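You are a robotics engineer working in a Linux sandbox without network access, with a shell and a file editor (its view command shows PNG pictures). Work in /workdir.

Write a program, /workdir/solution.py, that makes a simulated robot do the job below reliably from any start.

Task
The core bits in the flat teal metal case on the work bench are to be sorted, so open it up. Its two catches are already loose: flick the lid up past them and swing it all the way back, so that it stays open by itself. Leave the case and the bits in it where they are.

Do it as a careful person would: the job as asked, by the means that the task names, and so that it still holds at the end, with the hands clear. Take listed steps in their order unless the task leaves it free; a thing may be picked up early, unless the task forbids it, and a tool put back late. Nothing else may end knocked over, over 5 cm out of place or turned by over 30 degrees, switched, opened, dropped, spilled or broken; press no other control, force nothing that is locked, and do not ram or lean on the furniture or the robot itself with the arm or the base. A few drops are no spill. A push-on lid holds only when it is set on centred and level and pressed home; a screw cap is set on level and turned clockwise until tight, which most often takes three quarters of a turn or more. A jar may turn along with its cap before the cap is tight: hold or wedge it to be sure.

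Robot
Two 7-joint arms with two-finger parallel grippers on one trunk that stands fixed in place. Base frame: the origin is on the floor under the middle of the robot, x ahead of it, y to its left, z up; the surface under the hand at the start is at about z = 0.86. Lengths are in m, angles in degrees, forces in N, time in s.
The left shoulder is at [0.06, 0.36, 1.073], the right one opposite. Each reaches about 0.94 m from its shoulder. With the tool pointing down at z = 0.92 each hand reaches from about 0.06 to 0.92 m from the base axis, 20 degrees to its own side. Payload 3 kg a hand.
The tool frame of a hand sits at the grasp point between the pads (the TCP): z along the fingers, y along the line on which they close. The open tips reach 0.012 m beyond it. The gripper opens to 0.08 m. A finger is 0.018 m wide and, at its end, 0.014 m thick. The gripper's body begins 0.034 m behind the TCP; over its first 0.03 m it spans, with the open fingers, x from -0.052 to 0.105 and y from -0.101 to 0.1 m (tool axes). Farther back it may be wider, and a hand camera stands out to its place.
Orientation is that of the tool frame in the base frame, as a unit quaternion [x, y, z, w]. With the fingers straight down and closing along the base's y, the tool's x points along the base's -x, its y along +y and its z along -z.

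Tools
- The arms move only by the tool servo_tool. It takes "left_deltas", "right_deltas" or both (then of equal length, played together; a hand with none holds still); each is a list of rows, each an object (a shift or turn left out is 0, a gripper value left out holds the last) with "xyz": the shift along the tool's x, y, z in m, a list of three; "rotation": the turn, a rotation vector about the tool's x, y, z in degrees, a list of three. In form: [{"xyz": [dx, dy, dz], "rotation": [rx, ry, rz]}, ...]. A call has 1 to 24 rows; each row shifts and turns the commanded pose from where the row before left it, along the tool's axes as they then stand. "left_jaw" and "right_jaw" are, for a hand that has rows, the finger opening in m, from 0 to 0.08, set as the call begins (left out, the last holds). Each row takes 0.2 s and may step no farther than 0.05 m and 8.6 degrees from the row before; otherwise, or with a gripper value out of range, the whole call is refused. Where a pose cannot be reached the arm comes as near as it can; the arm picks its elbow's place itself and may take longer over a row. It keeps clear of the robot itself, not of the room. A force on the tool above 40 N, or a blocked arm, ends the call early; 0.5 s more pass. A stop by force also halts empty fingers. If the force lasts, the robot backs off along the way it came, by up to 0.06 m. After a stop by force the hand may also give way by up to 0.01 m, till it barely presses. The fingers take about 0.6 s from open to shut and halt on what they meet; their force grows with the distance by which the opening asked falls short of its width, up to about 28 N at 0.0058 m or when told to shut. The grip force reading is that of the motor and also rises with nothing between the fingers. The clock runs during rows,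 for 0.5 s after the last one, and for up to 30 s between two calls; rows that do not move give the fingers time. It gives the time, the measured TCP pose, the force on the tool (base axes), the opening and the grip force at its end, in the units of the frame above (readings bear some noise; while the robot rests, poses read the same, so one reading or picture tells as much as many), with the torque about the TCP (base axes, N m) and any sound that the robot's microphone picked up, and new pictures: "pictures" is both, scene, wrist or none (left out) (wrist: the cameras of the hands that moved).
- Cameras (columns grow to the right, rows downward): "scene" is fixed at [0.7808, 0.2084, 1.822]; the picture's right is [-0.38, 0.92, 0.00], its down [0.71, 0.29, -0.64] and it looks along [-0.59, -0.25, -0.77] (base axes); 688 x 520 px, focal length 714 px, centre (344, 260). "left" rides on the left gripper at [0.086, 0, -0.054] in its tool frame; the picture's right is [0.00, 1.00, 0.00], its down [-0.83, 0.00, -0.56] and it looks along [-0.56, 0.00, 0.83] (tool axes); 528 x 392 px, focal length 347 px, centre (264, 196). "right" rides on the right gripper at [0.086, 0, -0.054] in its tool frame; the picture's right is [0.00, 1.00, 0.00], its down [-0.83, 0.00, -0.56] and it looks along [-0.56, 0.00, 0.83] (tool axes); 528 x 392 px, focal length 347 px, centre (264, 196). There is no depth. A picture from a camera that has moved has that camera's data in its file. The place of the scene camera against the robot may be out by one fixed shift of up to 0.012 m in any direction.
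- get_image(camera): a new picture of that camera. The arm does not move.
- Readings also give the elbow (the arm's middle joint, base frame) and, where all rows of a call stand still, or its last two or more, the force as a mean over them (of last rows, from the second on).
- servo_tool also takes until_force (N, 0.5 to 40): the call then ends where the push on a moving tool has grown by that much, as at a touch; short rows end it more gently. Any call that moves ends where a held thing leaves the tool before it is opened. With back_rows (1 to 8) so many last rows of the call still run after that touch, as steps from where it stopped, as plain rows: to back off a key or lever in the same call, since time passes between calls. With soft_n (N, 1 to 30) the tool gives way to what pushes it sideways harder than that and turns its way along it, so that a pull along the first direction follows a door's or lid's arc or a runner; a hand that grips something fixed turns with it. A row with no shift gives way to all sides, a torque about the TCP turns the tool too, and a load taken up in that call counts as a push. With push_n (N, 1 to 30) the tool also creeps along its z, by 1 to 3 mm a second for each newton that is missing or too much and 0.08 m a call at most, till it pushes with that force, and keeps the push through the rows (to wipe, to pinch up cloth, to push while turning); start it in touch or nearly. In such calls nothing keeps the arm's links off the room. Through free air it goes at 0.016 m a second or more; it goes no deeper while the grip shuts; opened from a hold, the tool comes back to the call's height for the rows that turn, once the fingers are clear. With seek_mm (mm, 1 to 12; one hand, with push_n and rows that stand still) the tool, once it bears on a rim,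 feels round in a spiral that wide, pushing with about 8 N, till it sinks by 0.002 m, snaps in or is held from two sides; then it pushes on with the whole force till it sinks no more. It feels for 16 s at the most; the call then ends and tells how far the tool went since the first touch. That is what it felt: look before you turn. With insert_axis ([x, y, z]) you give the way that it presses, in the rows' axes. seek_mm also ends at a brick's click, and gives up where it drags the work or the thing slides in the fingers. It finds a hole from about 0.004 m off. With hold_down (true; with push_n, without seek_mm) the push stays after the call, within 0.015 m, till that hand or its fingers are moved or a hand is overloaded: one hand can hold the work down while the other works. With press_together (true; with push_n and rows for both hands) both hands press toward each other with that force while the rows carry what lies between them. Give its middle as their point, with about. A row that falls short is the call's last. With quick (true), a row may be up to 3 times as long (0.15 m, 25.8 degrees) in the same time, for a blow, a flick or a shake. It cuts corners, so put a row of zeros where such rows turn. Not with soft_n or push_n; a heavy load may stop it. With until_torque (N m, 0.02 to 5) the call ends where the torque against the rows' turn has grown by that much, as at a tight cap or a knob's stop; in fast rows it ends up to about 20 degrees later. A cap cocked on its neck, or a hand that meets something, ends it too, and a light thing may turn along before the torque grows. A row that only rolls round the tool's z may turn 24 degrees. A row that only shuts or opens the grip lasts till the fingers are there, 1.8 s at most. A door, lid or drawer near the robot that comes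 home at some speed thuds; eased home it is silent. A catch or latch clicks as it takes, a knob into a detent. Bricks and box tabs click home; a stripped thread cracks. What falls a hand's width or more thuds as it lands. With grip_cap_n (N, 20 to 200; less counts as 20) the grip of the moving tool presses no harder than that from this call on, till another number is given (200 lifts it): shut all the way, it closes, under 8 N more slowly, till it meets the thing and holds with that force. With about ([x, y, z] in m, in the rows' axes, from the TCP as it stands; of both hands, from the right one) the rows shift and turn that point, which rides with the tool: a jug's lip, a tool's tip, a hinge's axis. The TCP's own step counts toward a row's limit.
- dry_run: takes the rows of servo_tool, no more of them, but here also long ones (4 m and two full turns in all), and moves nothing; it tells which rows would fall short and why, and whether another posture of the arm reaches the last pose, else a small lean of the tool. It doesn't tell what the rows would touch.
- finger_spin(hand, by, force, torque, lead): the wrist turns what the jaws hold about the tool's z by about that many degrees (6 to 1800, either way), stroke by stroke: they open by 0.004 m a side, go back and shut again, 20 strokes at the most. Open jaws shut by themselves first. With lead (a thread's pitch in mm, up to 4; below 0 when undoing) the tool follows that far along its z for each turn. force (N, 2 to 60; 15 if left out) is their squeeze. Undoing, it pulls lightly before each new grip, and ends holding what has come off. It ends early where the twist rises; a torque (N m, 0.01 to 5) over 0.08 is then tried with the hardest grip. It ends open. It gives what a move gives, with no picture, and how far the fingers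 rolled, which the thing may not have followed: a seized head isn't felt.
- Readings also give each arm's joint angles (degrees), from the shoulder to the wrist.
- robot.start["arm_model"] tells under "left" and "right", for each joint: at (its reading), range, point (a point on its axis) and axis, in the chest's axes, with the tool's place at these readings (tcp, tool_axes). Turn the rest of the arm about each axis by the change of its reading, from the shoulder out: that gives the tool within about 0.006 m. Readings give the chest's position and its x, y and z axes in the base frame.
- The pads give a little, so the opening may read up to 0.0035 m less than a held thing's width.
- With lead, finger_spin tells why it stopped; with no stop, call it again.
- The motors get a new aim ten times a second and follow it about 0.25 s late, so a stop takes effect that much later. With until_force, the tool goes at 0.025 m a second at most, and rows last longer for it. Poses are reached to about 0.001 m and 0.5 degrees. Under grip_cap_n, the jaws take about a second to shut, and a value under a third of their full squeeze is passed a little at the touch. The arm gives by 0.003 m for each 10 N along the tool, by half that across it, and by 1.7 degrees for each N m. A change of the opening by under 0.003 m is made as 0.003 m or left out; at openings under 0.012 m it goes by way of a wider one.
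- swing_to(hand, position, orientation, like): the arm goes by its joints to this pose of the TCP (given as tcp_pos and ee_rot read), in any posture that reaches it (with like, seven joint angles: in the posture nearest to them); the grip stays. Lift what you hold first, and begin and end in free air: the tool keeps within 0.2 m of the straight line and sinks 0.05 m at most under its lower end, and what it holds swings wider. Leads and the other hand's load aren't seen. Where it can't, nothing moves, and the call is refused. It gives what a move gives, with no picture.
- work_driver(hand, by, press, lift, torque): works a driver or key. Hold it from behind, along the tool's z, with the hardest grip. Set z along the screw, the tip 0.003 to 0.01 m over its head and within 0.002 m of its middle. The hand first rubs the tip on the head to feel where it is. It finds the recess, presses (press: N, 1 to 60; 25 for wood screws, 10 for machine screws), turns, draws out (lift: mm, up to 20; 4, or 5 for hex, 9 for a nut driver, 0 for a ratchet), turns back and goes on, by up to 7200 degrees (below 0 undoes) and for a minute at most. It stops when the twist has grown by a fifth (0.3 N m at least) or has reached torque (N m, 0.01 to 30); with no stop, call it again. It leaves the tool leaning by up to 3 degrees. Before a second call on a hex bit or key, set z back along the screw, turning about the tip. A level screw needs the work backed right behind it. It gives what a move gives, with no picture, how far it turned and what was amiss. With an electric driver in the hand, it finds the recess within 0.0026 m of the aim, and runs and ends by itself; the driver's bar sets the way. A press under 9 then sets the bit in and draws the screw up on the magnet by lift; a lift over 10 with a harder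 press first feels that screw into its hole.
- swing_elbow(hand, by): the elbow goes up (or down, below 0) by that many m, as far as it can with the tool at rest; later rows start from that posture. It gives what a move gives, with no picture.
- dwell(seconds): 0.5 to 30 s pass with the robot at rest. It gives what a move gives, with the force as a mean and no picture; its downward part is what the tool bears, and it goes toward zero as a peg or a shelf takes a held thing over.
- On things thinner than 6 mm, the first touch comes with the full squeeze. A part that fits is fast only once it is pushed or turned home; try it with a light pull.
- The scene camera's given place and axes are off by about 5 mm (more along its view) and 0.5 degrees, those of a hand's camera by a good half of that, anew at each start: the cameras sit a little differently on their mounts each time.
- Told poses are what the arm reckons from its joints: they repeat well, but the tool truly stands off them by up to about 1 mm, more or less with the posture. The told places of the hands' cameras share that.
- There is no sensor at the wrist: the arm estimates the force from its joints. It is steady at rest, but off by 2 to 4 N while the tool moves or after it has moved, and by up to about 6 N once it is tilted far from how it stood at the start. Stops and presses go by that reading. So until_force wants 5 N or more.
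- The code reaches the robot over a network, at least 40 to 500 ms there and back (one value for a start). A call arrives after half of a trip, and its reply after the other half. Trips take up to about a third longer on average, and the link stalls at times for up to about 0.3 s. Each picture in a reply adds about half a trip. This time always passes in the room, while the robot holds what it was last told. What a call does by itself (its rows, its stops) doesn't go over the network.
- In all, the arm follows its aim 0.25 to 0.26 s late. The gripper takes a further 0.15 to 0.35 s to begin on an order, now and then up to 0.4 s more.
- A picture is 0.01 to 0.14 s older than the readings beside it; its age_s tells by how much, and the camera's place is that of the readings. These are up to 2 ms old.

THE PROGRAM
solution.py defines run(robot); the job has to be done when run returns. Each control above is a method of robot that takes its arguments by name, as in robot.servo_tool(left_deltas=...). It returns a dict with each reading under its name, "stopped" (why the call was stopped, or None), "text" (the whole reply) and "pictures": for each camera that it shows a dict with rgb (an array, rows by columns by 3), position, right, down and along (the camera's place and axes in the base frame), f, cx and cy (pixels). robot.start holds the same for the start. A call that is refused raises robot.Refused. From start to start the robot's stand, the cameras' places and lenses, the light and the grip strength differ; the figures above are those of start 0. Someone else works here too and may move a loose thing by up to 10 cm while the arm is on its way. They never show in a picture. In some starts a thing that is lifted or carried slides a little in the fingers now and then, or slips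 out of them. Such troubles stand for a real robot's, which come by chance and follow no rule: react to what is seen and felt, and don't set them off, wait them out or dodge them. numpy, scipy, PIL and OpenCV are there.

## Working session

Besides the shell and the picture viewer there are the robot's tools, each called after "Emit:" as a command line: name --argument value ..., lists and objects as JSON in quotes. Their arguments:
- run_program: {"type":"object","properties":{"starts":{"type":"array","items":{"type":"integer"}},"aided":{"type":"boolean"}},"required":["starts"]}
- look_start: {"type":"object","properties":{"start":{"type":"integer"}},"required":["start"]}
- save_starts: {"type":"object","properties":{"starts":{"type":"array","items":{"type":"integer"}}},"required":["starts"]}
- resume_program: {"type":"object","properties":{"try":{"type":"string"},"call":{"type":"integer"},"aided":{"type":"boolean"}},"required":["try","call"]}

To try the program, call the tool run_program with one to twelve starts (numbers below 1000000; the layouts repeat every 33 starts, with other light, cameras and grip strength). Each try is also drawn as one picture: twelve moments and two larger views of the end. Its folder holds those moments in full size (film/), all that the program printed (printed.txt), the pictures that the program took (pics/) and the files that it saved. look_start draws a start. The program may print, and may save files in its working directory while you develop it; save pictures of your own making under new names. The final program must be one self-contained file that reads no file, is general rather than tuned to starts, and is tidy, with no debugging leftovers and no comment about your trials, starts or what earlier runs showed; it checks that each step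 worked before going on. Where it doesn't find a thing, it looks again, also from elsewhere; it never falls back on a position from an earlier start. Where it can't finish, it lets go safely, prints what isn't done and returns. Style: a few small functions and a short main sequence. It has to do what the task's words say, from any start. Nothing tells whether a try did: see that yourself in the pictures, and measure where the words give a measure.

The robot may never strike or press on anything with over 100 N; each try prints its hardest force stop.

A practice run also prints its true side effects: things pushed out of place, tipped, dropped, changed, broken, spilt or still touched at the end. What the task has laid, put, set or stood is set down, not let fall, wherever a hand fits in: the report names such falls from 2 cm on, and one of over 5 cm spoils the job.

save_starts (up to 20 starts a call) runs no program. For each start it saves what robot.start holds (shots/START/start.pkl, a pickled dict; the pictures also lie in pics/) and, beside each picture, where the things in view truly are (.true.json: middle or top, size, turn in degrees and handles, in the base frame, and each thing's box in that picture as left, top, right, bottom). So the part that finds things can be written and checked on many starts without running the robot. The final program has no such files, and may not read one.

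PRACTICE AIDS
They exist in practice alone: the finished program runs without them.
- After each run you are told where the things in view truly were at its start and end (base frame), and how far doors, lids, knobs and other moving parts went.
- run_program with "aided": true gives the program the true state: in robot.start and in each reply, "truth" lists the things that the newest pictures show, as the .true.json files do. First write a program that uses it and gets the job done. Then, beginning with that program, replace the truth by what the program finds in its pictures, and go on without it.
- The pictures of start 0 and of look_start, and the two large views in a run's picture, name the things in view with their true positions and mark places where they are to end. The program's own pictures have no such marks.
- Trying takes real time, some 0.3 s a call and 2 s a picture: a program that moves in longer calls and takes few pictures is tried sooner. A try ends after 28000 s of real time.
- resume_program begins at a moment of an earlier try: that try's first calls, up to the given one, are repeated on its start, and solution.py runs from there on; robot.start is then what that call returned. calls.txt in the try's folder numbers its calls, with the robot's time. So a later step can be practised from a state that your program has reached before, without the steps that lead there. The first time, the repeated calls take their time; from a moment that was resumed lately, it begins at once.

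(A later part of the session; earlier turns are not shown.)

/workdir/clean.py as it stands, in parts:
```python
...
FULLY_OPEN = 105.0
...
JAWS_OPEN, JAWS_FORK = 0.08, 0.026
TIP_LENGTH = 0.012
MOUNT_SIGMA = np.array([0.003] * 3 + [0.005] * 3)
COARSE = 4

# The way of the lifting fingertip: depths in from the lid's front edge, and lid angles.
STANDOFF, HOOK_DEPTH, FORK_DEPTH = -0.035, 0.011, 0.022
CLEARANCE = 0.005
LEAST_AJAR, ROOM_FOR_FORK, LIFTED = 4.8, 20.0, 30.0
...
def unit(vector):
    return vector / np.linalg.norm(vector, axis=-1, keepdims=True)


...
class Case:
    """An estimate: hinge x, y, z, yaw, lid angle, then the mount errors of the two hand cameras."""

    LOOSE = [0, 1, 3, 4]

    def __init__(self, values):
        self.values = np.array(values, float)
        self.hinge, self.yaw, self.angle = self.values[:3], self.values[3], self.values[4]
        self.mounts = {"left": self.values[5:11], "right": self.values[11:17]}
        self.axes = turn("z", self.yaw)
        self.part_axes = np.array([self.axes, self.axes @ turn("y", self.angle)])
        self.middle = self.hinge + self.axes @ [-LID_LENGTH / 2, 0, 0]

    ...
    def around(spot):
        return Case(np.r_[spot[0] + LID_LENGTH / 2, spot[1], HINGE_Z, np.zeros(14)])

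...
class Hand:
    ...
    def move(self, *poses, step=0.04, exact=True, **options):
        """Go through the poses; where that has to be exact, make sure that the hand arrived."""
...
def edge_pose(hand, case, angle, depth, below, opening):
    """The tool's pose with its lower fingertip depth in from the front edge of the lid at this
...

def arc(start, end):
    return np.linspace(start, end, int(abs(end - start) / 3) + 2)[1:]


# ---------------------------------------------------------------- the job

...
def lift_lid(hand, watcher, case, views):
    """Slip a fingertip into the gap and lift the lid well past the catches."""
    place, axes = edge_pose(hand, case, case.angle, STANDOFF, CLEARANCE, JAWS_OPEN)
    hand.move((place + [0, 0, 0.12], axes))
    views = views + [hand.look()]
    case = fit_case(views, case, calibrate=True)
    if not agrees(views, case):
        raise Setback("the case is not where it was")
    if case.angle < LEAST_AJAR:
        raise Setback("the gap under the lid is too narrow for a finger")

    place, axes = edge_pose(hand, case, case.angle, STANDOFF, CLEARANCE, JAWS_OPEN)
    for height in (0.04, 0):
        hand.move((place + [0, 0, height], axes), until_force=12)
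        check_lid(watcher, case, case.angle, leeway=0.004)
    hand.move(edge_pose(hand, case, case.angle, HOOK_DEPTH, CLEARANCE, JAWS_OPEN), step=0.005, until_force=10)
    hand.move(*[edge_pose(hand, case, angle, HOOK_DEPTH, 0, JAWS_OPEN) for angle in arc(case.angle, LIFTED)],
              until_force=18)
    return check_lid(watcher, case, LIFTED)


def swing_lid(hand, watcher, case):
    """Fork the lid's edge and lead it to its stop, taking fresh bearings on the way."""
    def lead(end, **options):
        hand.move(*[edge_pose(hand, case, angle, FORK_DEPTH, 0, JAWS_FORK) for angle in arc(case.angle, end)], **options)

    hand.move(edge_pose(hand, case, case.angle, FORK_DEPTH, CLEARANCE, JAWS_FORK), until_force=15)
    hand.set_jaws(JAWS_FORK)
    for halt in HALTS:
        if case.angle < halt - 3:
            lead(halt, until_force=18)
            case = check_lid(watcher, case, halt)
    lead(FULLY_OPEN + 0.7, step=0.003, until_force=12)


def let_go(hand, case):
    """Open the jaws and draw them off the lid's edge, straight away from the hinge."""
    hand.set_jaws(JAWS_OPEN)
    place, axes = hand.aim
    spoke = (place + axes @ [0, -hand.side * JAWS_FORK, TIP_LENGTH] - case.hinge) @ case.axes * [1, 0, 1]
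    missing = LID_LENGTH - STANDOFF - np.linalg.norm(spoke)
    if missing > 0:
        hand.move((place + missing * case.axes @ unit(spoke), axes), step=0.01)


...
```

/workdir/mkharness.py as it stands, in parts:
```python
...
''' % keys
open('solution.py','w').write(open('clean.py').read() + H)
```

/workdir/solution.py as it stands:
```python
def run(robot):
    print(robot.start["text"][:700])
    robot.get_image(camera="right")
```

```bash
cd /workdir && python3 - <<'EOF'
s = open('clean.py').read()
def rep(old, new):
    global s
    assert s.count(old) == 1, (s.count(old), old)
    s = s.replace(old, new)
def cut(a, b, new):
    global s
    i, j = s.index(a), s.index(b)
    s = s[:i] + new + s[j:]
rep("unit(spoke), axes), step=0.01)", "unit(spoke), axes), step=0.01, exact=False)")
cut("def arc(", "# ---------------------------------------------------------------- the job", '''def edge_arc(hand, case, end, depth, opening):
    """The tool's poses that lead the lid from where it stands to the angle at the end."""
    angles = np.linspace(case.angle, end, int(abs(end - case.angle) / 3) + 2)[1:]
    return [edge_pose(hand, case, angle, depth, 0, opening) for angle in angles]


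''')
rep('''    hand.move(*[edge_pose(hand, case, angle, HOOK_DEPTH, 0, JAWS_OPEN) for angle in arc(case.angle, LIFTED)],
              until_force=18)
''', '''    hand.move(*edge_arc(hand, case, LIFTED, HOOK_DEPTH, JAWS_OPEN), until_force=18)
''')
cut("    def lead(end", "    hand.move(edge_pose(hand, case, case.angle, FORK_DEPTH, CLEARANCE, JAWS_FORK), until_force=15)", "")
rep("lead(halt, until_force=18)", "hand.move(*edge_arc(hand, case, halt, FORK_DEPTH, JAWS_FORK), until_force=18)")
rep("lead(FULLY_OPEN + 0.7, step=0.003, until_force=12)", "hand.move(*edge_arc(hand, case, FULLY_OPEN + 1, FORK_DEPTH, JAWS_FORK), step=0.003, until_force=12)")
rep("MOUNT_SIGMA = np.array([0.003] * 3 + [0.005] * 3)\nCOARSE = 4\n",
    "\n# The hand cameras: likely shift (m) and turn (rad) on their mounts, and pixels to a silhouette's cell.\nMOUNT_SIGMA = np.array([0.003] * 3 + [0.005] * 3)\nCOARSE = 4\n")
rep("    LOOSE = [0, 1, 3, 4]\n", "    LOOSE = [0, 1, 3, 4]  # the values that change when the case or its lid is moved\n")
rep('''        return Case(np.r_[spot[0]''', '''        """A shut case that lies square to the robot with its middle at the spot."""
        return Case(np.r_[spot[0]''')
open('clean.py','w').write(s)
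EOF
cp clean.py solution.py; python3 -m pyflakes solution.py 2>/dev/null; awk 'length>120' solution.py; sed -n '1,125p;205,420p' solution.py
```

```text
"""Open the teal drill bit case: lift its lid past the loose catches and swing it right back.

The hand cameras find the case by fitting a model of two boxes, body and lid, to its outline.
One finger goes into the gap under the lid's front edge and lifts it. The jaws then make a loose
fork round the edge and lead it along its arc to the stop, while the other hand's camera watches.

The case's frame has its origin at the middle of the hinge, x from the front to the back, y along
the hinge and z up. The lid's frame is the same, turned about y by the lid's angle.
"""
import itertools

import cv2
import numpy as np
from scipy.ndimage import map_coordinates
from scipy.optimize import differential_evolution, least_squares
from scipy.spatial.transform import Rotation

# The case. Each box: low corner, high corner, radius of the edges.
BODY = (np.array([-0.220, -0.205, -0.064]), np.array([0.0, 0.205, 0.0]), 0.002)
LID = (np.array([-0.222, -0.207, 0.0]), np.array([0.0, 0.207, 0.012]), 0.0045)
LID_LENGTH = -LID[0][0]
BENCH_Z, BENCH_RGB = 0.86, (180, 140, 90)
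HINGE_Z = BENCH_Z - BODY[0][2]
FULLY_OPEN = 105.0

# The hands.
SIDE = {"left": 1, "right": -1}
OTHER = {"left": "right", "right": "left"}
SHOULDER, ARM_REACH = np.array([0.06, 0.36]), 0.76
JAWS_OPEN, JAWS_FORK = 0.08, 0.026
TIP_LENGTH = 0.012

# The hand cameras: likely shift (m) and turn (rad) on their mounts, and pixels to a silhouette's cell.
MOUNT_SIGMA = np.array([0.003] * 3 + [0.005] * 3)
COARSE = 4

# The way of the lifting fingertip: depths in from the lid's front edge, and lid angles.
STANDOFF, HOOK_DEPTH, FORK_DEPTH = -0.035, 0.011, 0.022
CLEARANCE = 0.005
LEAST_AJAR, ROOM_FOR_FORK, LIFTED = 4.8, 20.0, 30.0
HALTS = (45.0, 60.0, 75.0, 90.0)

SEARCH_SPOTS = [(0.43, 0.0), (0.43, 0.25), (0.43, -0.25), (0.62, 0.0)]
ATTEMPTS = 4


class Setback(Exception):
    """A step did not work."""


def turn(axis, degrees):
    return Rotation.from_euler(axis, degrees, degrees=True).as_matrix()


def unit(vector):
    return vector / np.linalg.norm(vector, axis=-1, keepdims=True)


def sample(image, pixels):
    return map_coordinates(image, [pixels[..., 1], pixels[..., 0]], order=1)


# ---------------------------------------------------------------- seeing

def camera_pose(picture):
    axes = np.column_stack([picture[name] for name in ("right", "down", "along")])
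    return np.array(picture["position"], float), Rotation.from_matrix(axes).as_matrix()


def balanced(rgb):
    """The picture, smoothed and freed of its colour cast by the bench, the warmest thing in it."""
    rgb = cv2.GaussianBlur(rgb.astype(np.float32), (0, 0), 1.0)
    warmth = rgb[..., 0] - rgb[..., 2]
    bench = np.median(rgb[warmth >= np.percentile(warmth, 85)], axis=0)
    return rgb * (BENCH_RGB / (bench + 1))


class View:
    """A hand camera's picture, as maps that tell the teal case from the warm-coloured bench."""

    def __init__(self, hand, picture):
        self.hand = hand
        self.eye, self.axes = camera_pose(picture)
        self.f = picture["f"]
        self.centre = np.array([picture["cx"], picture["cy"]]) - 0.5
        red, green, blue = cv2.split(balanced(picture["rgb"]))
        self.warmth = red - blue
        self.tint = self.warmth / (red + blue + 10)
        self.teal = ((green > red) & (blue > 0.8 * green))[::COARSE, ::COARSE]

    def project(self, points, mount=np.zeros(6)):
        """Pixels of points, with the camera shifted and turned on its mount."""
        seen = ((points - self.eye) @ self.axes - mount[:3]) @ Rotation.from_rotvec(mount[3:]).as_matrix()
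        return self.centre + self.f * seen[..., :2] / np.maximum(seen[..., 2:], 1e-3)


class Case:
    """An estimate: hinge x, y, z, yaw, lid angle, then the mount errors of the two hand cameras."""

    LOOSE = [0, 1, 3, 4]  # the values that change when the case or its lid is moved

    def __init__(self, values):
        self.values = np.array(values, float)
        self.hinge, self.yaw, self.angle = self.values[:3], self.values[3], self.values[4]
        self.mounts = {"left": self.values[5:11], "right": self.values[11:17]}
        self.axes = turn("z", self.yaw)
        self.part_axes = np.array([self.axes, self.axes @ turn("y", self.angle)])
        self.middle = self.hinge + self.axes @ [-LID_LENGTH / 2, 0, 0]

    @staticmethod
    def around(spot):
        """A shut case that lies square to the robot with its middle at the spot."""
        return Case(np.r_[spot[0] + LID_LENGTH / 2, spot[1], HINGE_Z, np.zeros(14)])

    def at_angle(self, angle):
        return self.changed(4, angle)

    def changed(self, which, new_values):
        values = self.values.copy()
        values[which] = new_values
        return Case(values)

    def project(self, view, parts, points):
        """Pixels of points that are given in the frames of their parts (0: body, 1: lid)."""
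        placed = self.hinge + np.einsum("nij,nj->ni", self.part_axes[parts], points)
        robust = np.sign(errors) * tolerance * np.sqrt(np.log1p((errors / tolerance) ** 2))
        return np.r_[robust / 2, ((trial.values - likely) / sigma)[free]]

    for reach in (20, 12, 7, 4, 3):
        matches = []
        for view in views:
            parts, points, pixels, normals = case_outline(view, case)
            edges, found = find_edges(view, pixels, normals, reach)
            matches.append((view, parts[found], points[found], edges[found], normals[found]))
        fit = least_squares(misfit, case.values[free], x_scale=sigma[free], max_nfev=15, args=(matches, reach / 4))
        case = case.changed(free, fit.x)
    return case


def teal_covered(view, case):
    """How well the case's silhouette covers the teal in a view, and nothing else."""
    silhouette = np.zeros(view.teal.shape, np.uint8)
    for part, box in enumerate((BODY, LID)):
        corners = np.array(list(itertools.product(*zip(*box[:2]))))
        pixels = case.project(view, [part] * 8, corners) / COARSE
        cv2.fillConvexPoly(silhouette, cv2.convexHull(np.round(pixels).astype(np.int32)), 1)
    return (np.where(view.teal, 1.0, -0.6) * silhouette).mean()


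def guess_case(views, near, radius):
    """The place, turn and lid angle within a radius that best cover the teal; None if there is none."""
    def cost(values):
        trial = near.changed(Case.LOOSE, values)
        return -np.mean([teal_covered(view, trial) for view in views])

    x, y = near.hinge[:2]
    bounds = [(x - radius, x + radius), (y - radius, y + radius), (-45, 45), (0, FULLY_OPEN + 5)]
    best = differential_evolution(cost, bounds, strategy="rand1bin", maxiter=70, polish=False, seed=0)
    return near.changed(Case.LOOSE, best.x) if -best.fun > 0.02 else None


def locate_case(views, near, calibrate=False):
    """The case as the views show it near an estimate, whatever its lid's angle; None if they don't."""
    fits = [fit_case(views, guess, calibrate) for guess in (near, guess_case(views, near, 0.15)) if guess]
    best = max(fits, key=lambda trial: sum(edges_met(view, trial, 1.5).sum() for view in views))
    return best if agrees(views, best) else None


# ---------------------------------------------------------------- moving

def tool_pose(reading, hand):
    return np.array(reading[hand + "_tcp_pos"], float), Rotation.from_quat(reading[hand + "_ee_rot"]).as_matrix()


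def rows_through(poses, step):
    """servo_tool rows that lead from the first pose through the others."""
    rows = []
    for (start, axes), (end, end_axes) in zip(poses, poses[1:]):
        swing = Rotation.from_matrix(axes.T @ end_axes).as_rotvec(degrees=True)
        count = int(max(np.linalg.norm(end - start) / step, np.linalg.norm(swing) / 7.0)) + 1
        for _ in range(count):
            rows.append({"xyz": (axes.T @ (end - start) / count).tolist(), "rotation": (swing / count).tolist()})
            axes = axes @ Rotation.from_rotvec(swing / count, degrees=True).as_matrix()
    return rows


class Hand:
    """One arm with its gripper and camera. aim is the pose that it was last told."""

    def __init__(self, robot, name):
        self.robot, self.name, self.side = robot, name, SIDE[name]
        self.aim = tool_pose(robot.start, name)
        eye, axes = camera_pose(robot.start["pictures"][name])
        self.camera = self.aim[1].T @ (eye - self.aim[0]), self.aim[1].T @ axes

    def servo(self, rows, **options):
        try:
            return self.robot.servo_tool(**{self.name + "_deltas": rows}, **options)
        except self.robot.Refused as refusal:
            raise Setback(f"a move was refused: {refusal}") from refusal

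    def move(self, *poses, step=0.04, exact=True, **options):
        """Go through the poses; where that has to be exact, make sure that the hand arrived."""
        rows = rows_through([self.aim, *poses], step) + [{"xyz": [0, 0, 0]}]
        for first in range(0, len(rows), 24):
            reading = self.servo(rows[first:first + 24], **options)
            self.aim = tool_pose(reading, self.name)
            if reading["stopped"]:
                raise Setback(f"the {self.name} hand was stopped: {reading['stopped']}")
        place, axes = poses[-1]
        twist = np.degrees(Rotation.from_matrix(axes.T @ self.aim[1]).magnitude())
        if np.linalg.norm(place - self.aim[0]) < 0.008 and twist < 3:
            self.aim = poses[-1]
        elif exact:
            raise Setback(f"the {self.name} hand fell short")

    def set_jaws(self, opening):
        reading = self.servo([{"xyz": [0, 0, 0]}] * 5, **{self.name + "_jaw": opening})
        if abs(reading[self.name + "_finger_gap"] - opening) > 0.005:
            raise Setback(f"the {self.name} jaws did not reach their opening")

    def point_camera(self, eye, target, right):
        along = unit(target - eye)
        down = unit(np.cross(along, right))
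        axes = np.column_stack([np.cross(down, along), down, along]) @ self.camera[1].T
        self.move((eye - axes @ self.camera[0], axes), exact=False)

    def go_above(self, spot):
        target = np.array([*spot, HINGE_Z])
        self.point_camera(target + [-0.18, 0.06 * self.side, 0.53], target + [0.02, 0, 0], [0, 1, 0])

    def go_beside(self, spot):
        target = np.array([*spot, HINGE_Z])
        self.point_camera(target + [0, 0.44 * self.side, 0.41], target + [0, 0, 0.03], [self.side, 0, 0])

    def look(self):
        return View(self.name, self.robot.get_image(camera=self.name)["pictures"][self.name])


def edge_pose(hand, case, angle, depth, below, opening):
    """The tool's pose with its lower fingertip depth in from the front edge of the lid at this
    angle, and below its underside. It takes the middle of the edge, since a push to one side would
    slew the case round, and it turns somewhat less than the lid to stay within reach."""
    pitch = np.interp(angle, [LIFTED, FULLY_OPEN], [30.0, 85.0])
    axes = case.axes @ turn("y", pitch) @ [[0, 0, 1], [hand.side, 0, 0], [0, hand.side, 0]]
    tip = case.hinge + case.axes @ turn("y", angle) @ [depth - LID_LENGTH, 0, -below]
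    return tip - axes @ [0, -hand.side * opening / 2, TIP_LENGTH], axes


def edge_arc(hand, case, end, depth, opening):
    """The tool's poses that lead the lid from where it stands to the angle at the end."""
    angles = np.linspace(case.angle, end, int(abs(end - case.angle) / 3) + 2)[1:]
    return [edge_pose(hand, case, angle, depth, 0, opening) for angle in angles]


# ---------------------------------------------------------------- the job

def views_from_sides(hands, case):
    for hand in hands.values():
        hand.go_beside(case.middle[:2])
    return [hand.look() for hand in hands.values()]


def find_case(hands, last):
    """The case and the views of it: where it was last seen, else by a search over the bench."""
    if last:
        views = views_from_sides(hands, last)
        case = locate_case(views, last)
        if case:
            return case, views
    for spot in SEARCH_SPOTS:
        for _ in range(2):
            hand = hands["left" if spot[1] > -0.1 else "right"]
            hands[OTHER[hand.name]].go_beside(spot)
            hand.go_above(spot)
            above = hand.look()
            guess = guess_case([above], Case.around(spot), 0.3)
            if not guess:
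                break
            views = [above] + views_from_sides(hands, guess)
            case = locate_case(views, guess, calibrate=True)
            if case:
                return case, views
            spot = guess.middle[:2]
    raise Setback("the case was not found")


def choose_hands(hands, case):
    """The working and the watching hand. The arm whose shoulder is farther off has more room to
    fold in front of the case, so it does the work unless the open lid is out of its reach."""
    wrist = case.hinge - (LID_LENGTH + 0.2) * case.axes[:, 0]
    name = "left" if wrist[1] < 0.02 else "right"
    last_place, _ = edge_pose(hands[name], case, FULLY_OPEN, FORK_DEPTH, 0, JAWS_FORK)
    if np.linalg.norm(last_place[:2] - SHOULDER * [1, SIDE[name]]) > ARM_REACH:
        name = OTHER[name]
    return hands[name], hands[OTHER[name]]


def check_lid(watcher, case, angle, leeway=0.015):
    """Look at the case again, and make sure that it is in its place with the lid at this angle."""
    seen = locate_case([watcher.look()], case.at_angle(angle))
    if not seen or np.linalg.norm(seen.hinge - case.hinge) > leeway or abs(seen.yaw - case.yaw) > 3:
        raise Setback("the case is not where it was")
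    if abs(seen.angle - angle) > 6:
        raise Setback(f"the lid stands at {seen.angle:.0f} degrees, not at {angle:.0f}")
    return seen


def lift_lid(hand, watcher, case, views):
    """Slip a fingertip into the gap and lift the lid well past the catches."""
    place, axes = edge_pose(hand, case, case.angle, STANDOFF, CLEARANCE, JAWS_OPEN)
    hand.move((place + [0, 0, 0.12], axes))
    views = views + [hand.look()]
    case = fit_case(views, case, calibrate=True)
    if not agrees(views, case):
        raise Setback("the case is not where it was")
    if case.angle < LEAST_AJAR:
        raise Setback("the gap under the lid is too narrow for a finger")

    place, axes = edge_pose(hand, case, case.angle, STANDOFF, CLEARANCE, JAWS_OPEN)
    for height in (0.04, 0):
        hand.move((place + [0, 0, height], axes), until_force=12)
        check_lid(watcher, case, case.angle, leeway=0.004)
    hand.move(edge_pose(hand, case, case.angle, HOOK_DEPTH, CLEARANCE, JAWS_OPEN), step=0.005, until_force=10)
    hand.move(*edge_arc(hand, case, LIFTED, HOOK_DEPTH, JAWS_OPEN), until_force=18)
    return check_lid(watcher, case, LIFTED)


def swing_lid(hand, watcher, case):
    """Fork the lid's edge and lead it to its stop, taking fresh bearings on the way."""
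    hand.move(edge_pose(hand, case, case.angle, FORK_DEPTH, CLEARANCE, JAWS_FORK), until_force=15)
    hand.set_jaws(JAWS_FORK)
    for halt in HALTS:
        if case.angle < halt - 3:
            hand.move(*edge_arc(hand, case, halt, FORK_DEPTH, JAWS_FORK), until_force=18)
            case = check_lid(watcher, case, halt)
    hand.move(*edge_arc(hand, case, FULLY_OPEN + 1, FORK_DEPTH, JAWS_FORK), step=0.003, until_force=12)


def let_go(hand, case):
    """Open the jaws and draw them off the lid's edge, straight away from the hinge."""
```

Emit:
run_program --starts '[1012,1013,1014,1015,1016,1017,1018,1019,1020,1021,1022,1023]'

```text
start 1012: the program ran to its end; ended at 72 s after 33 calls; force stops 0; side effects: none; picture: runs/022_start1012/film.png
truly, at the start (base frame, m): drill bit case lid middle [0.48, 0.0, 0.942], turned to 6.2 degrees (shut 0.0, open 105.0); drill bit case left catch middle [0.351, 0.148, 0.907], turned to 25.0 degrees (shut 0.0, open 80.0); stud finder button middle [0.642, 0.19, 0.891], slid to -0.0 (shut 0.0, open 0.003); damp meter button middle [0.642, 0.29, 0.891], slid to -0.0 (shut 0.0, open 0.003); drill bit case right catch middle [0.351, -0.148, 0.907], turned to 25.0 degrees (shut 0.0, open 80.0); stud finder middle [0.65, 0.19, 0.874], turned -90.0 degrees; drill bit case middle [0.48, 0.0, 0.892], turned -90.0 degrees
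truly, at the end (base frame, m): drill bit case lid middle [0.625, 0.0, 1.029], turned to 104.6 degrees (shut 0.0, open 105.0); battery release catch middle [0.67, 0.53, 0.996], turned to -0.0 degrees (shut 0.0, open 12.0); battery pack middle [0.67, 0.57, 0.994], turned -90.0 degrees; tape measure middle [0.63, -0.33, 0.893], turned -160.0 degrees
truly, parts that move: drill bit case lid turns from 0 (shut) to 105 (open) degrees: 6.2 at the start, 6.2 to 104.6 on the way, 104.6 at the end; drill bit case left catch turns from 0 (shut) to 80 (open) degrees: 25 at the start, 25 to 25.1 on the way, 25.1 at the end; stud finder button slides from 0 (shut) to 3 (open) mm: -0 at the start, -0 to -0 on the way, -0 at the end; damp meter button slides from 0 (shut) to 3 (open) mm: -0 at the start, -0 to -0 on the way, -0 at the end; drill bit case right catch turns from 0 (shut) to 80 (open) degrees: 25 at the start, 25 to 25.1 on the way, 25.1 at the end; laser measure button slides from 0 (shut) to 3 (open) mm: -0 at the start, -0 to -0 on the way, -0 at the end; battery release catch turns from 0 (shut) to 12 (open) degrees: -0 at the start, -0 to -0 on the way, -0 at the end; drill bit case handle turns from -60 (shut) to 25 (open) degrees: 22.4 at the start, 22.4 to 22.8 on the way, 22.8 at the end
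Done: the lid stays open by itself at 105.0 degrees.

start 1013: the program ran to its end; ended at 77 s after 33 calls; force stops 0; side effects: none; picture: runs/022_start1013/film.png
truly, at the start (base frame, m): drill bit case lid middle [0.43, 0.0, 0.942], turned to 6.2 degrees (shut 0.0, open 105.0); sprayer pump middle [0.91, -0.52, 1.129], slid to -0.0 (shut 0.0, open 0.055); tape measure middle [0.58, -0.33, 0.893], turned -160.0 degrees; stud finder button middle [0.592, 0.19, 0.891], slid to -0.0 (shut 0.0, open 0.003); damp meter button middle [0.592, 0.29, 0.891], slid to -0.0 (shut 0.0, open 0.003); thread tape middle [0.69, -0.32, 0.868], turned 180.0 degrees; sponge middle [0.56, -0.21, 0.876]; stud finder middle [0.6, 0.19, 0.874], turned -90.0 degrees; drill bit case left catch middle [0.301, 0.147, 0.907], turned to 25.0 degrees (shut 0.0, open 80.0); sprayer head middle [0.922, -0.534, 1.048], turned -90.0 degrees; damp meter middle [0.596, 0.29, 0.874], turned -90.0 degrees
truly, at the end (base frame, m): drill bit case lid middle [0.575, 0.0, 1.029], turned to 105.0 degrees (shut 0.0, open 105.0); battery release catch middle [0.62, 0.53, 0.996], turned to -0.0 degrees (shut 0.0, open 12.0); battery pack middle [0.62, 0.57, 0.994], turned -90.0 degrees; tape measure middle [0.58, -0.33, 0.893], turned -160.0 degrees
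truly, parts that move: drill bit case lid turns from 0 (shut) to 105 (open) degrees: 6.2 at the start, 6.2 to 105 on the way, 105 at the end; sprayer pump slides from 0 (shut) to 55 (open) mm: -0 at the start, -0 to -0 on the way, -0 at the end; stud finder button slides from 0 (shut) to 3 (open) mm: -0 at the start, -0 to -0 on the way, -0 at the end; damp meter button slides from 0 (shut) to 3 (open) mm: -0 at the start, -0 to -0 on the way, -0 at the end; drill bit case left catch turns from 0 (shut) to 80 (open) degrees: 25 at the start, 25 to 25.1 on the way, 25.1 at the end; laser measure button slides from 0 (shut) to 3 (open) mm: -0 at the start, -0 to -0 on the way, -0 at the end; battery release catch turns from 0 (shut) to 12 (open) degrees: -0 at the start, -0 to -0 on the way, -0 at the end; drill bit case handle turns from -60 (shut) to 25 (open) degrees: 22.4 at the start, 22.4 to 22.7 on the way, 22.7 at the end
Done: the lid stays open by itself at 105.3 degrees.

start 1014: the program ran to its end; ended at 70 s after 33 calls; force stops 0; side effects: none; picture: runs/022_start1014/film.png
truly, at the start (base frame, m): drill bit case lid middle [0.48, 0.0, 0.942], turned to 6.2 degrees (shut 0.0, open 105.0); drill bit case right catch middle [0.351, -0.148, 0.907], turned to 25.0 degrees (shut 0.0, open 80.0)
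truly, at the end (base frame, m): drill bit case lid middle [0.626, 0.0, 1.029], turned to 105.0 degrees (shut 0.0, open 105.0); battery release catch middle [0.67, 0.53, 0.996], turned to -0.0 degrees (shut 0.0, open 12.0); battery pack middle [0.67, 0.57, 0.994], turned -90.0 degrees; tape measure middle [0.63, -0.33, 0.893], turned -160.0 degrees
truly, parts that move: drill bit case lid turns from 0 (shut) to 105 (open) degrees: 6.2 at the start, 6.2 to 105 on the way, 105 at the end; drill bit case right catch turns from 0 (shut) to 80 (open) degrees: 25 at the start, 25 to 25.1 on the way, 25.1 at the end; laser measure button slides from 0 (shut) to 3 (open) mm: -0 at the start, -0 to -0 on the way, -0 at the end; damp meter button slides from 0 (shut) to 3 (open) mm: -0 at the start, -0 to -0 on the way, -0 at the end; battery release catch turns from 0 (shut) to 12 (open) degrees: -0 at the start, -0 to -0 on the way, -0 at the end; drill bit case handle turns from -60 (shut) to 25 (open) degrees: 22.4 at the start, 22.4 to 22.7 on the way, 22.7 at the end; drill bit case left catch turns from 0 (shut) to 80 (open) degrees: 25 at the start, 25 to 25.1 on the way, 25.1 at the end; stud finder button slides from 0 (shut) to 3 (open) mm: -0 at the start, -0 to -0 on the way, -0 at the end
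Done: the lid stays open by itself at 105.2 degrees.

start 1015: the program ran to its end; ended at 65 s after 33 calls; force stops 0; side effects: none; picture: runs/022_start1015/film.png
truly, at the start (base frame, m): drill bit case lid middle [0.43, 0.0, 0.942], turned to 6.2 degrees (shut 0.0, open 105.0); tape measure middle [0.58, -0.33, 0.893], turned -160.0 degrees; thread tape middle [0.69, -0.32, 0.868], turned 180.0 degrees; sponge middle [0.56, -0.21, 0.876]; drill bit case left catch middle [0.301, 0.147, 0.907], turned to 25.0 degrees (shut 0.0, open 80.0); stud finder button middle [0.592, 0.19, 0.891], slid to -0.0 (shut 0.0, open 0.003); sprayer head middle [0.922, -0.534, 1.048], turned -90.0 degrees; loaded sealant cartridge middle [0.769, -0.19, 0.888], turned 180.0 degrees; damp meter button middle [0.592, 0.29, 0.891], slid to -0.0 (shut 0.0, open 0.003); stud finder middle [0.6, 0.19, 0.874], turned -90.0 degrees
truly, at the end (base frame, m): drill bit case lid middle [0.575, 0.0, 1.029], turned to 105.0 degrees (shut 0.0, open 105.0); battery release catch middle [0.62, 0.53, 0.996], turned to -0.0 degrees (shut 0.0, open 12.0); battery pack middle [0.62, 0.57, 0.994], turned -90.0 degrees; tape measure middle [0.58, -0.33, 0.893], turned -160.0 degrees; laser measure button middle [0.592, 0.39, 0.891], slid to -0.0 (shut 0.0, open 0.003); damp meter button middle [0.592, 0.29, 0.891], slid to -0.0 (shut 0.0, open 0.003)
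truly, parts that move: drill bit case lid turns from 0 (shut) to 105 (open) degrees: 6.2 at the start, 6.2 to 105 on the way, 105 at the end; drill bit case left catch turns from 0 (shut) to 80 (open) degrees: 25 at the start, 25 to 25.1 on the way, 25.1 at the end; stud finder button slides from 0 (shut) to 3 (open) mm: -0 at the start, -0 to -0 on the way, -0 at the end; damp meter button slides from 0 (shut) to 3 (open) mm: -0 at the start, -0 to -0 on the way, -0 at the end; laser measure button slides from 0 (shut) to 3 (open) mm: -0 at the start, -0 to -0 on the way, -0 at the end; battery release catch turns from 0 (shut) to 12 (open) degrees: -0 at the start, -0 to -0 on the way, -0 at the end; drill bit case handle turns from -60 (shut) to 25 (open) degrees: 22.4 at the start, 22.4 to 22.7 on the way, 22.7 at the end; drill bit case right catch turns from 0 (shut) to 80 (open) degrees: 25 at the start, 25 to 25.1 on the way, 25.1 at the end
Done: the lid stays open by itself at 105.4 degrees.

start 1016: the program ran to its end; ended at 70 s after 33 calls; force stops 0; side effects: none; picture: runs/022_start1016/film.png
truly, at the start (base frame, m): drill bit case lid middle [0.48, 0.0, 0.942], turned to 6.2 degrees (shut 0.0, open 105.0); battery release catch middle [0.67, 0.53, 0.996], turned to -0.0 degrees (shut 0.0, open 12.0); battery pack middle [0.67, 0.57, 0.994], turned -90.0 degrees; damp meter button middle [0.642, 0.29, 0.891], slid to -0.0 (shut 0.0, open 0.003); laser measure button middle [0.642, 0.39, 0.891], slid to -0.0 (shut 0.0, open 0.003); stud finder button middle [0.642, 0.19, 0.891], slid to -0.0 (shut 0.0, open 0.003); damp meter middle [0.646, 0.29, 0.874], turned -90.0 degrees; laser measure middle [0.65, 0.39,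 0.874], turned -90.0 degrees; drill direction switch middle [0.946, 0.408, 1.02], turned to 0.0 degrees (shut 0.0, open 50.0); stud finder middle [0.65, 0.19, 0.874], turned -90.0 degrees; drill bit case right catch middle [0.351, -0.148, 0.907], turned to 25.0 degrees (shut 0.0, open 80.0); battery gauge button middle [0.808, 0.39, 0.896], slid to -0.0 (shut 0.0, open 0.003); drill driver middle [0.885, 0.37, 0.956], turned -90.0 degrees; board screw 1 middle [0.87, 0.2, 0.932], slid to 0.0 (shut 0.0, open 0.02)
truly, at the end (base frame, m): drill bit case lid middle [0.627, -0.001, 1.029], turned to 104.9 degrees (shut 0.0, open 105.0); battery release catch middle [0.67, 0.53, 0.996], turned to -0.0 degrees (shut 0.0, open 12.0); battery pack middle [0.67, 0.57, 0.994], turned -90.0 degrees; tape measure middle [0.63, -0.33, 0.893], turned -160.0 degrees; laser measure button middle [0.642, 0.39, 0.891], slid to -0.0 (shut 0.0, open 0.003); damp meter button middle [0.642, 0.29, 0.891], slid to -0.0 (shut 0.0, open 0.003)
truly, parts that move: drill bit case lid turns from 0 (shut) to 105 (open) degrees: 6.2 at the start, 6.2 to 104.9 on the way, 104.9 at the end; battery release catch turns from 0 (shut) to 12 (open) degrees: -0 at the start, -0 to -0 on the way, -0 at the end; damp meter button slides from 0 (shut) to 3 (open) mm: -0 at the start, -0 to -0 on the way, -0 at the end; laser measure button slides from 0 (shut) to 3 (open) mm: -0 at the start, -0 to -0 on the way, -0 at the end; stud finder button slides from 0 (shut) to 3 (open) mm: -0 at the start, -0 to -0 on the way, -0 at the end; drill direction switch turns from 0 (shut) to 50 (open) degrees: 0 at the start, 0 to 0 on the way, 0 at the end; drill bit case right catch turns from 0 (shut) to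 80 (open) degrees: 25 at the start, 25 to 25.1 on the way, 25.1 at the end; battery gauge button slides from 0 (shut) to 3 (open) mm: -0 at the start, -0 to -0 on the way, -0 at the end
Done: the lid stays open by itself at 105.2 degrees.

start 1017: the program ran to its end; ended at 81 s after 33 calls; force stops 0; side effects: none; picture: runs/022_start1017/film.png
truly, at the start (base frame, m): drill bit case lid middle [0.43, 0.0, 0.942], turned to 6.2 degrees (shut 0.0, open 105.0)
truly, at the end (base frame, m): drill bit case lid middle [0.575, 0.0, 1.029], turned to 105.0 degrees (shut 0.0, open 105.0); battery release catch middle [0.62, 0.53, 0.996], turned to -0.0 degrees (shut 0.0, open 12.0); battery pack middle [0.62, 0.57, 0.994], turned -90.0 degrees; tape measure middle [0.58, -0.33, 0.893], turned -160.0 degrees
truly, parts that move: drill bit case lid turns from 0 (shut) to 105 (open) degrees: 6.2 at the start, 6.2 to 105 on the way, 105 at the end; damp meter button slides from 0 (shut) to 3 (open) mm: -0 at the start, -0 to -0 on the way, -0 at the end; laser measure button slides from 0 (shut) to 3 (open) mm: -0 at the start, -0 to -0 on the way, -0 at the end; battery release catch turns from 0 (shut) to 12 (open) degrees: -0 at the start, -0 to -0 on the way, -0 at the end; drill bit case handle turns from -60 (shut) to 25 (open) degrees: 22.4 at the start, 22.4 to 22.9 on the way, 22.9 at the end; drill bit case right catch turns from 0 (shut) to 80 (open) degrees: 25 at the start, 25 to 25.1 on the way, 25.1 at the end; drill bit case left catch turns from 0 (shut) to 80 (open) degrees: 25 at the start, 25 to 25.1 on the way, 25.1 at the end; stud finder button slides from 0 (shut) to 3 (open) mm: -0 at the start, -0 to -0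 on the way, -0 at the end
Done: the lid stays open by itself at 105.3 degrees.

start 1018: the program ran to its end; ended at 65 s after 33 calls; force stops 0; side effects: none; picture: runs/022_start1018/film.png
truly, at the start (base frame, m): drill bit case lid middle [0.48, 0.0, 0.942], turned to 6.2 degrees (shut 0.0, open 105.0); tape measure middle [0.63, -0.33, 0.893], turned -160.0 degrees; sponge middle [0.61, -0.21, 0.876]
truly, at the end (base frame, m): drill bit case lid middle [0.626, 0.0, 1.029], turned to 104.6 degrees (shut 0.0, open 105.0); battery release catch middle [0.67, 0.53, 0.996], turned to -0.0 degrees (shut 0.0, open 12.0); battery pack middle [0.67, 0.57, 0.994], turned -90.0 degrees; tape measure middle [0.63, -0.33, 0.893], turned -160.0 degrees; laser measure button middle [0.642, 0.39, 0.891], slid to -0.0 (shut 0.0, open 0.003); damp meter button middle [0.642, 0.29, 0.891], slid to -0.0 (shut 0.0, open 0.003)
truly, parts that move: drill bit case lid turns from 0 (shut) to 105 (open) degrees: 6.2 at the start, 6.2 to 104.6 on the way, 104.6 at the end; laser measure button slides from 0 (shut) to 3 (open) mm: -0 at the start, -0 to -0 on the way, -0 at the end; damp meter button slides from 0 (shut) to 3 (open) mm: -0 at the start, -0 to -0 on the way, -0 at the end; battery release catch turns from 0 (shut) to 12 (open) degrees: -0 at the start, -0 to -0 on the way, -0 at the end; drill bit case handle turns from -60 (shut) to 25 (open) degrees: 22.4 at the start, 22.4 to 22.7 on the way, 22.7 at the end; drill bit case left catch turns from 0 (shut) to 80 (open) degrees: 25 at the start, 25 to 25.1 on the way, 25.1 at the end; drill bit case right catch turns from 0 (shut) to 80 (open) degrees: 25 at the start, 25 to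 25.1 on the way, 25.1 at the end; stud finder button slides from 0 (shut) to 3 (open) mm: -0 at the start, -0 to -0 on the way, -0 at the end
Done: the lid stays open by itself at 105.3 degrees.

start 1019: the program ran to its end; ended at 78 s after 33 calls; force stops 0; side effects: none; picture: runs/022_start1019/film.png
truly, at the start (base frame, m): drill bit case lid middle [0.43, 0.0, 0.942], turned to 6.2 degrees (shut 0.0, open 105.0); drill bit case left catch middle [0.301, 0.147, 0.907], turned to 25.0 degrees (shut 0.0, open 80.0)
truly, at the end (base frame, m): drill bit case lid middle [0.575, 0.0, 1.029], turned to 105.0 degrees (shut 0.0, open 105.0); battery release catch middle [0.62, 0.53, 0.996], turned to -0.0 degrees (shut 0.0, open 12.0); battery pack middle [0.62, 0.57, 0.994], turned -90.0 degrees; tape measure middle [0.58, -0.33, 0.893], turned -160.0 degrees; damp meter button middle [0.592, 0.29, 0.891], slid to -0.0 (shut 0.0, open 0.003)
truly, parts that move: drill bit case lid turns from 0 (shut) to 105 (open) degrees: 6.2 at the start, 6.2 to 105 on the way, 105 at the end; drill bit case left catch turns from 0 (shut) to 80 (open) degrees: 25 at the start, 25 to 25.1 on the way, 25.1 at the end; laser measure button slides from 0 (shut) to 3 (open) mm: -0 at the start, -0 to -0 on the way, -0 at the end; damp meter button slides from 0 (shut) to 3 (open) mm: -0 at the start, -0 to -0 on the way, -0 at the end; battery release catch turns from 0 (shut) to 12 (open) degrees: -0 at the start, -0 to -0 on the way, -0 at the end; drill bit case handle turns from -60 (shut) to 25 (open) degrees: 22.4 at the start, 22.4 to 22.9 on the way, 22.9 at the end; drill bit case right catch turns from 0 (shut) to 80 (open) degrees: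 25 at the start, 25 to 25.1 on the way, 25.1 at the end; stud finder button slides from 0 (shut) to 3 (open) mm: -0 at the start, -0 to -0 on the way, -0 at the end
Done: the lid stays open by itself at 105.6 degrees.

start 1020: the program ran to its end; ended at 65 s after 33 calls; force stops 0; side effects: none; picture: runs/022_start1020/film.png
truly, at the start (base frame, m): drill bit case lid middle [0.43, 0.0, 0.942], turned to 6.2 degrees (shut 0.0, open 105.0); damp meter button middle [0.592, 0.29, 0.891], slid to -0.0 (shut 0.0, open 0.003); stud finder button middle [0.592, 0.19, 0.891], slid to -0.0 (shut 0.0, open 0.003); battery release catch middle [0.62, 0.53, 0.996], turned to -0.0 degrees (shut 0.0, open 12.0); sponge middle [0.56, -0.21, 0.876]; tape measure middle [0.58, -0.33, 0.893], turned -160.0 degrees; drill bit case right catch middle [0.301, -0.148, 0.907], turned to 25.0 degrees (shut 0.0, open 80.0); damp meter middle [0.596, 0.29, 0.874], turned -90.0 degrees; laser measure button middle [0.592, 0.39, 0.891], slid to -0.0 (shut 0.0, open 0.003); stud finder middle [0.6, 0.19, 0.874], turned -90.0 degrees
truly, at the end (base frame, m): drill bit case lid middle [0.576, 0.0, 1.029], turned to 105.0 degrees (shut 0.0, open 105.0); battery release catch middle [0.62, 0.53, 0.996], turned to -0.0 degrees (shut 0.0, open 12.0); battery pack middle [0.62, 0.57, 0.994], turned -90.0 degrees; tape measure middle [0.58, -0.33, 0.893], turned -160.0 degrees; damp meter button middle [0.592, 0.29, 0.891], slid to -0.0 (shut 0.0, open 0.003)
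truly, parts that move: drill bit case lid turns from 0 (shut) to 105 (open) degrees: 6.2 at the start, 6.2 to 105 on the way, 105 at the end; damp meter button slides from 0 (shut) to 3 (open) mm: -0 at the start, -0 to -0 on the way, -0 at the end; stud finder button slides from 0 (shut) to 3 (open) mm: -0 at the start, -0 to -0 on the way, -0 at the end; battery release catch turns from 0 (shut) to 12 (open) degrees: -0 at the start, -0 to -0 on the way, -0 at the end; drill bit case right catch turns from 0 (shut) to 80 (open) degrees: 25 at the start, 25 to 25.1 on the way, 25.1 at the end; laser measure button slides from 0 (shut) to 3 (open) mm: -0 at the start, -0 to -0 on the way, -0 at the end; drill bit case handle turns from -60 (shut) to 25 (open) degrees: 22.4 at the start, 22.4 to 22.8 on the way, 22.8 at the end; drill bit case left catch turns from 0 (shut) to 80 (open) degrees: 25 at the start, 25 to 25.1 on the way, 25.1 at the end
Done: the lid stays open by itself at 105.2 degrees.

start 1021: the program ran to its end; ended at 64 s after 33 calls; force stops 0; side effects: none; picture: runs/022_start1021/film.png
truly, at the start (base frame, m): drill bit case lid middle [0.43, 0.0, 0.942], turned to 6.2 degrees (shut 0.0, open 105.0)
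truly, at the end (base frame, m): drill bit case lid middle [0.576, 0.0, 1.029], turned to 105.0 degrees (shut 0.0, open 105.0); battery release catch middle [0.62, 0.53, 0.996], turned to -0.0 degrees (shut 0.0, open 12.0); battery pack middle [0.62, 0.57, 0.994], turned -90.0 degrees; tape measure middle [0.58, -0.33, 0.893], turned -160.0 degrees
truly, parts that move: drill bit case lid turns from 0 (shut) to 105 (open) degrees: 6.2 at the start, 6.2 to 105 on the way, 105 at the end; laser measure button slides from 0 (shut) to 3 (open) mm: -0 at the start, -0 to -0 on the way, -0 at the end; damp meter button slides from 0 (shut) to 3 (open) mm: -0 at the start, -0 to -0 on the way, -0 at the end; battery release catch turns from 0 (shut) to 12 (open) degrees: -0 at the start, -0 to -0 on the way, -0 at the end; drill bit case handle turns from -60 (shut) to 25 (open) degrees: 22.4 at the start, 22.4 to 22.8 on the way, 22.8 at the end; drill bit case right catch turns from 0 (shut) to 80 (open) degrees: 25 at the start, 25 to 25.1 on the way, 25.1 at the end; drill bit case left catch turns from 0 (shut) to 80 (open) degrees: 25 at the start, 25 to 25.1 on the way, 25.1 at the end; stud finder button slides from 0 (shut) to 3 (open) mm: -0 at the start, -0 to -0 on the way, -0 at the end
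Done: the lid stays open by itself at 105.1 degrees.

start 1022: the program ran to its end; ended at 65 s after 33 calls; force stops 0; side effects: none; picture: runs/022_start1022/film.png
truly, at the start (base frame, m): drill bit case lid middle [0.43, 0.0, 0.942], turned to 6.2 degrees (shut 0.0, open 105.0); drill bit case left catch middle [0.301, 0.148, 0.907], turned to 25.0 degrees (shut 0.0, open 80.0); drill bit case right catch middle [0.301, -0.148, 0.907], turned to 25.0 degrees (shut 0.0, open 80.0); stud finder button middle [0.592, 0.19, 0.891], slid to -0.0 (shut 0.0, open 0.003)
truly, at the end (base frame, m): drill bit case lid middle [0.575, 0.0, 1.029], turned to 104.6 degrees (shut 0.0, open 105.0); battery release catch middle [0.62, 0.53, 0.996], turned to -0.0 degrees (shut 0.0, open 12.0); battery pack middle [0.62, 0.57, 0.994], turned -90.0 degrees; tape measure middle [0.58, -0.33, 0.893], turned -160.0 degrees; damp meter button middle [0.592, 0.29, 0.891], slid to -0.0 (shut 0.0, open 0.003)
truly, parts that move: drill bit case lid turns from 0 (shut) to 105 (open) degrees: 6.2 at the start, 6.2 to 104.6 on the way, 104.6 at the end; drill bit case left catch turns from 0 (shut) to 80 (open) degrees: 25 at the start, 25 to 25.1 on the way, 25.1 at the end; drill bit case right catch turns from 0 (shut) to 80 (open) degrees: 25 at the start, 25 to 25.1 on the way, 25.1 at the end; stud finder button slides from 0 (shut) to 3 (open) mm: -0 at the start, -0 to -0 on the way, -0 at the end; damp meter button slides from 0 (shut) to 3 (open) mm: -0 at the start, -0 to -0 on the way, -0 at the end; laser measure button slides from 0 (shut) to 3 (open) mm: -0 at the start, -0 to -0 on the way, -0 at the end; battery release catch turns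 from 0 (shut) to 12 (open) degrees: -0 at the start, -0 to -0 on the way, -0 at the end; drill bit case handle turns from -60 (shut) to 25 (open) degrees: 22.4 at the start, 22.4 to 22.7 on the way, 22.7 at the end
Done: the lid stays open by itself at 105.1 degrees.

start 1023: the program ran to its end; ended at 71 s after 33 calls; force stops 0; side effects: none; picture: runs/022_start1023/film.png
truly, at the start (base frame, m): drill bit case lid middle [0.38, 0.0, 0.942], turned to 6.2 degrees (shut 0.0, open 105.0); sponge middle [0.51, -0.21, 0.876]; drill bit case right catch middle [0.251, -0.148, 0.907], turned to 25.0 degrees (shut 0.0, open 80.0)
truly, at the end (base frame, m): drill bit case lid middle [0.525, 0.0, 1.029], turned to 104.9 degrees (shut 0.0, open 105.0); battery release catch middle [0.57, 0.53, 0.996], turned to -0.0 degrees (shut 0.0, open 12.0); battery pack middle [0.57, 0.57, 0.994], turned -90.0 degrees; tape measure middle [0.53, -0.33, 0.893], turned -160.0 degrees; laser measure button middle [0.542, 0.39, 0.891], slid to -0.0 (shut 0.0, open 0.003); damp meter button middle [0.542, 0.29, 0.891], slid to -0.0 (shut 0.0, open 0.003)
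truly, parts that move: drill bit case lid turns from 0 (shut) to 105 (open) degrees: 6.2 at the start, 6.2 to 104.9 on the way, 104.9 at the end; drill bit case right catch turns from 0 (shut) to 80 (open) degrees: 25 at the start, 25 to 25.1 on the way, 25.1 at the end; laser measure button slides from 0 (shut) to 3 (open) mm: -0 at the start, -0 to -0 on the way, -0 at the end; damp meter button slides from 0 (shut) to 3 (open) mm: -0 at the start, -0 to -0 on the way, -0 at the end; battery release catch turns from 0 (shut) to 12 (open) degrees: -0 at the start, -0 to -0 on the way, -0 at the end; drill bit case handle turns from -60 (shut) to 25 (open) degrees: 22.4 at the start, 22.4 to 22.7 on the way, 22.7 at the end; drill bit case left catch turns from 0 (shut) to 80 (open) degrees: 25 at the start, 25 to 25.1 on the way, 25.1 at the end; stud finder button slides from 0 (shut) to 3 (open) mm: -0 at the start, -0 to -0 on the way, -0 at the end
Done: the lid stays open by itself at 105.5 degrees.
```

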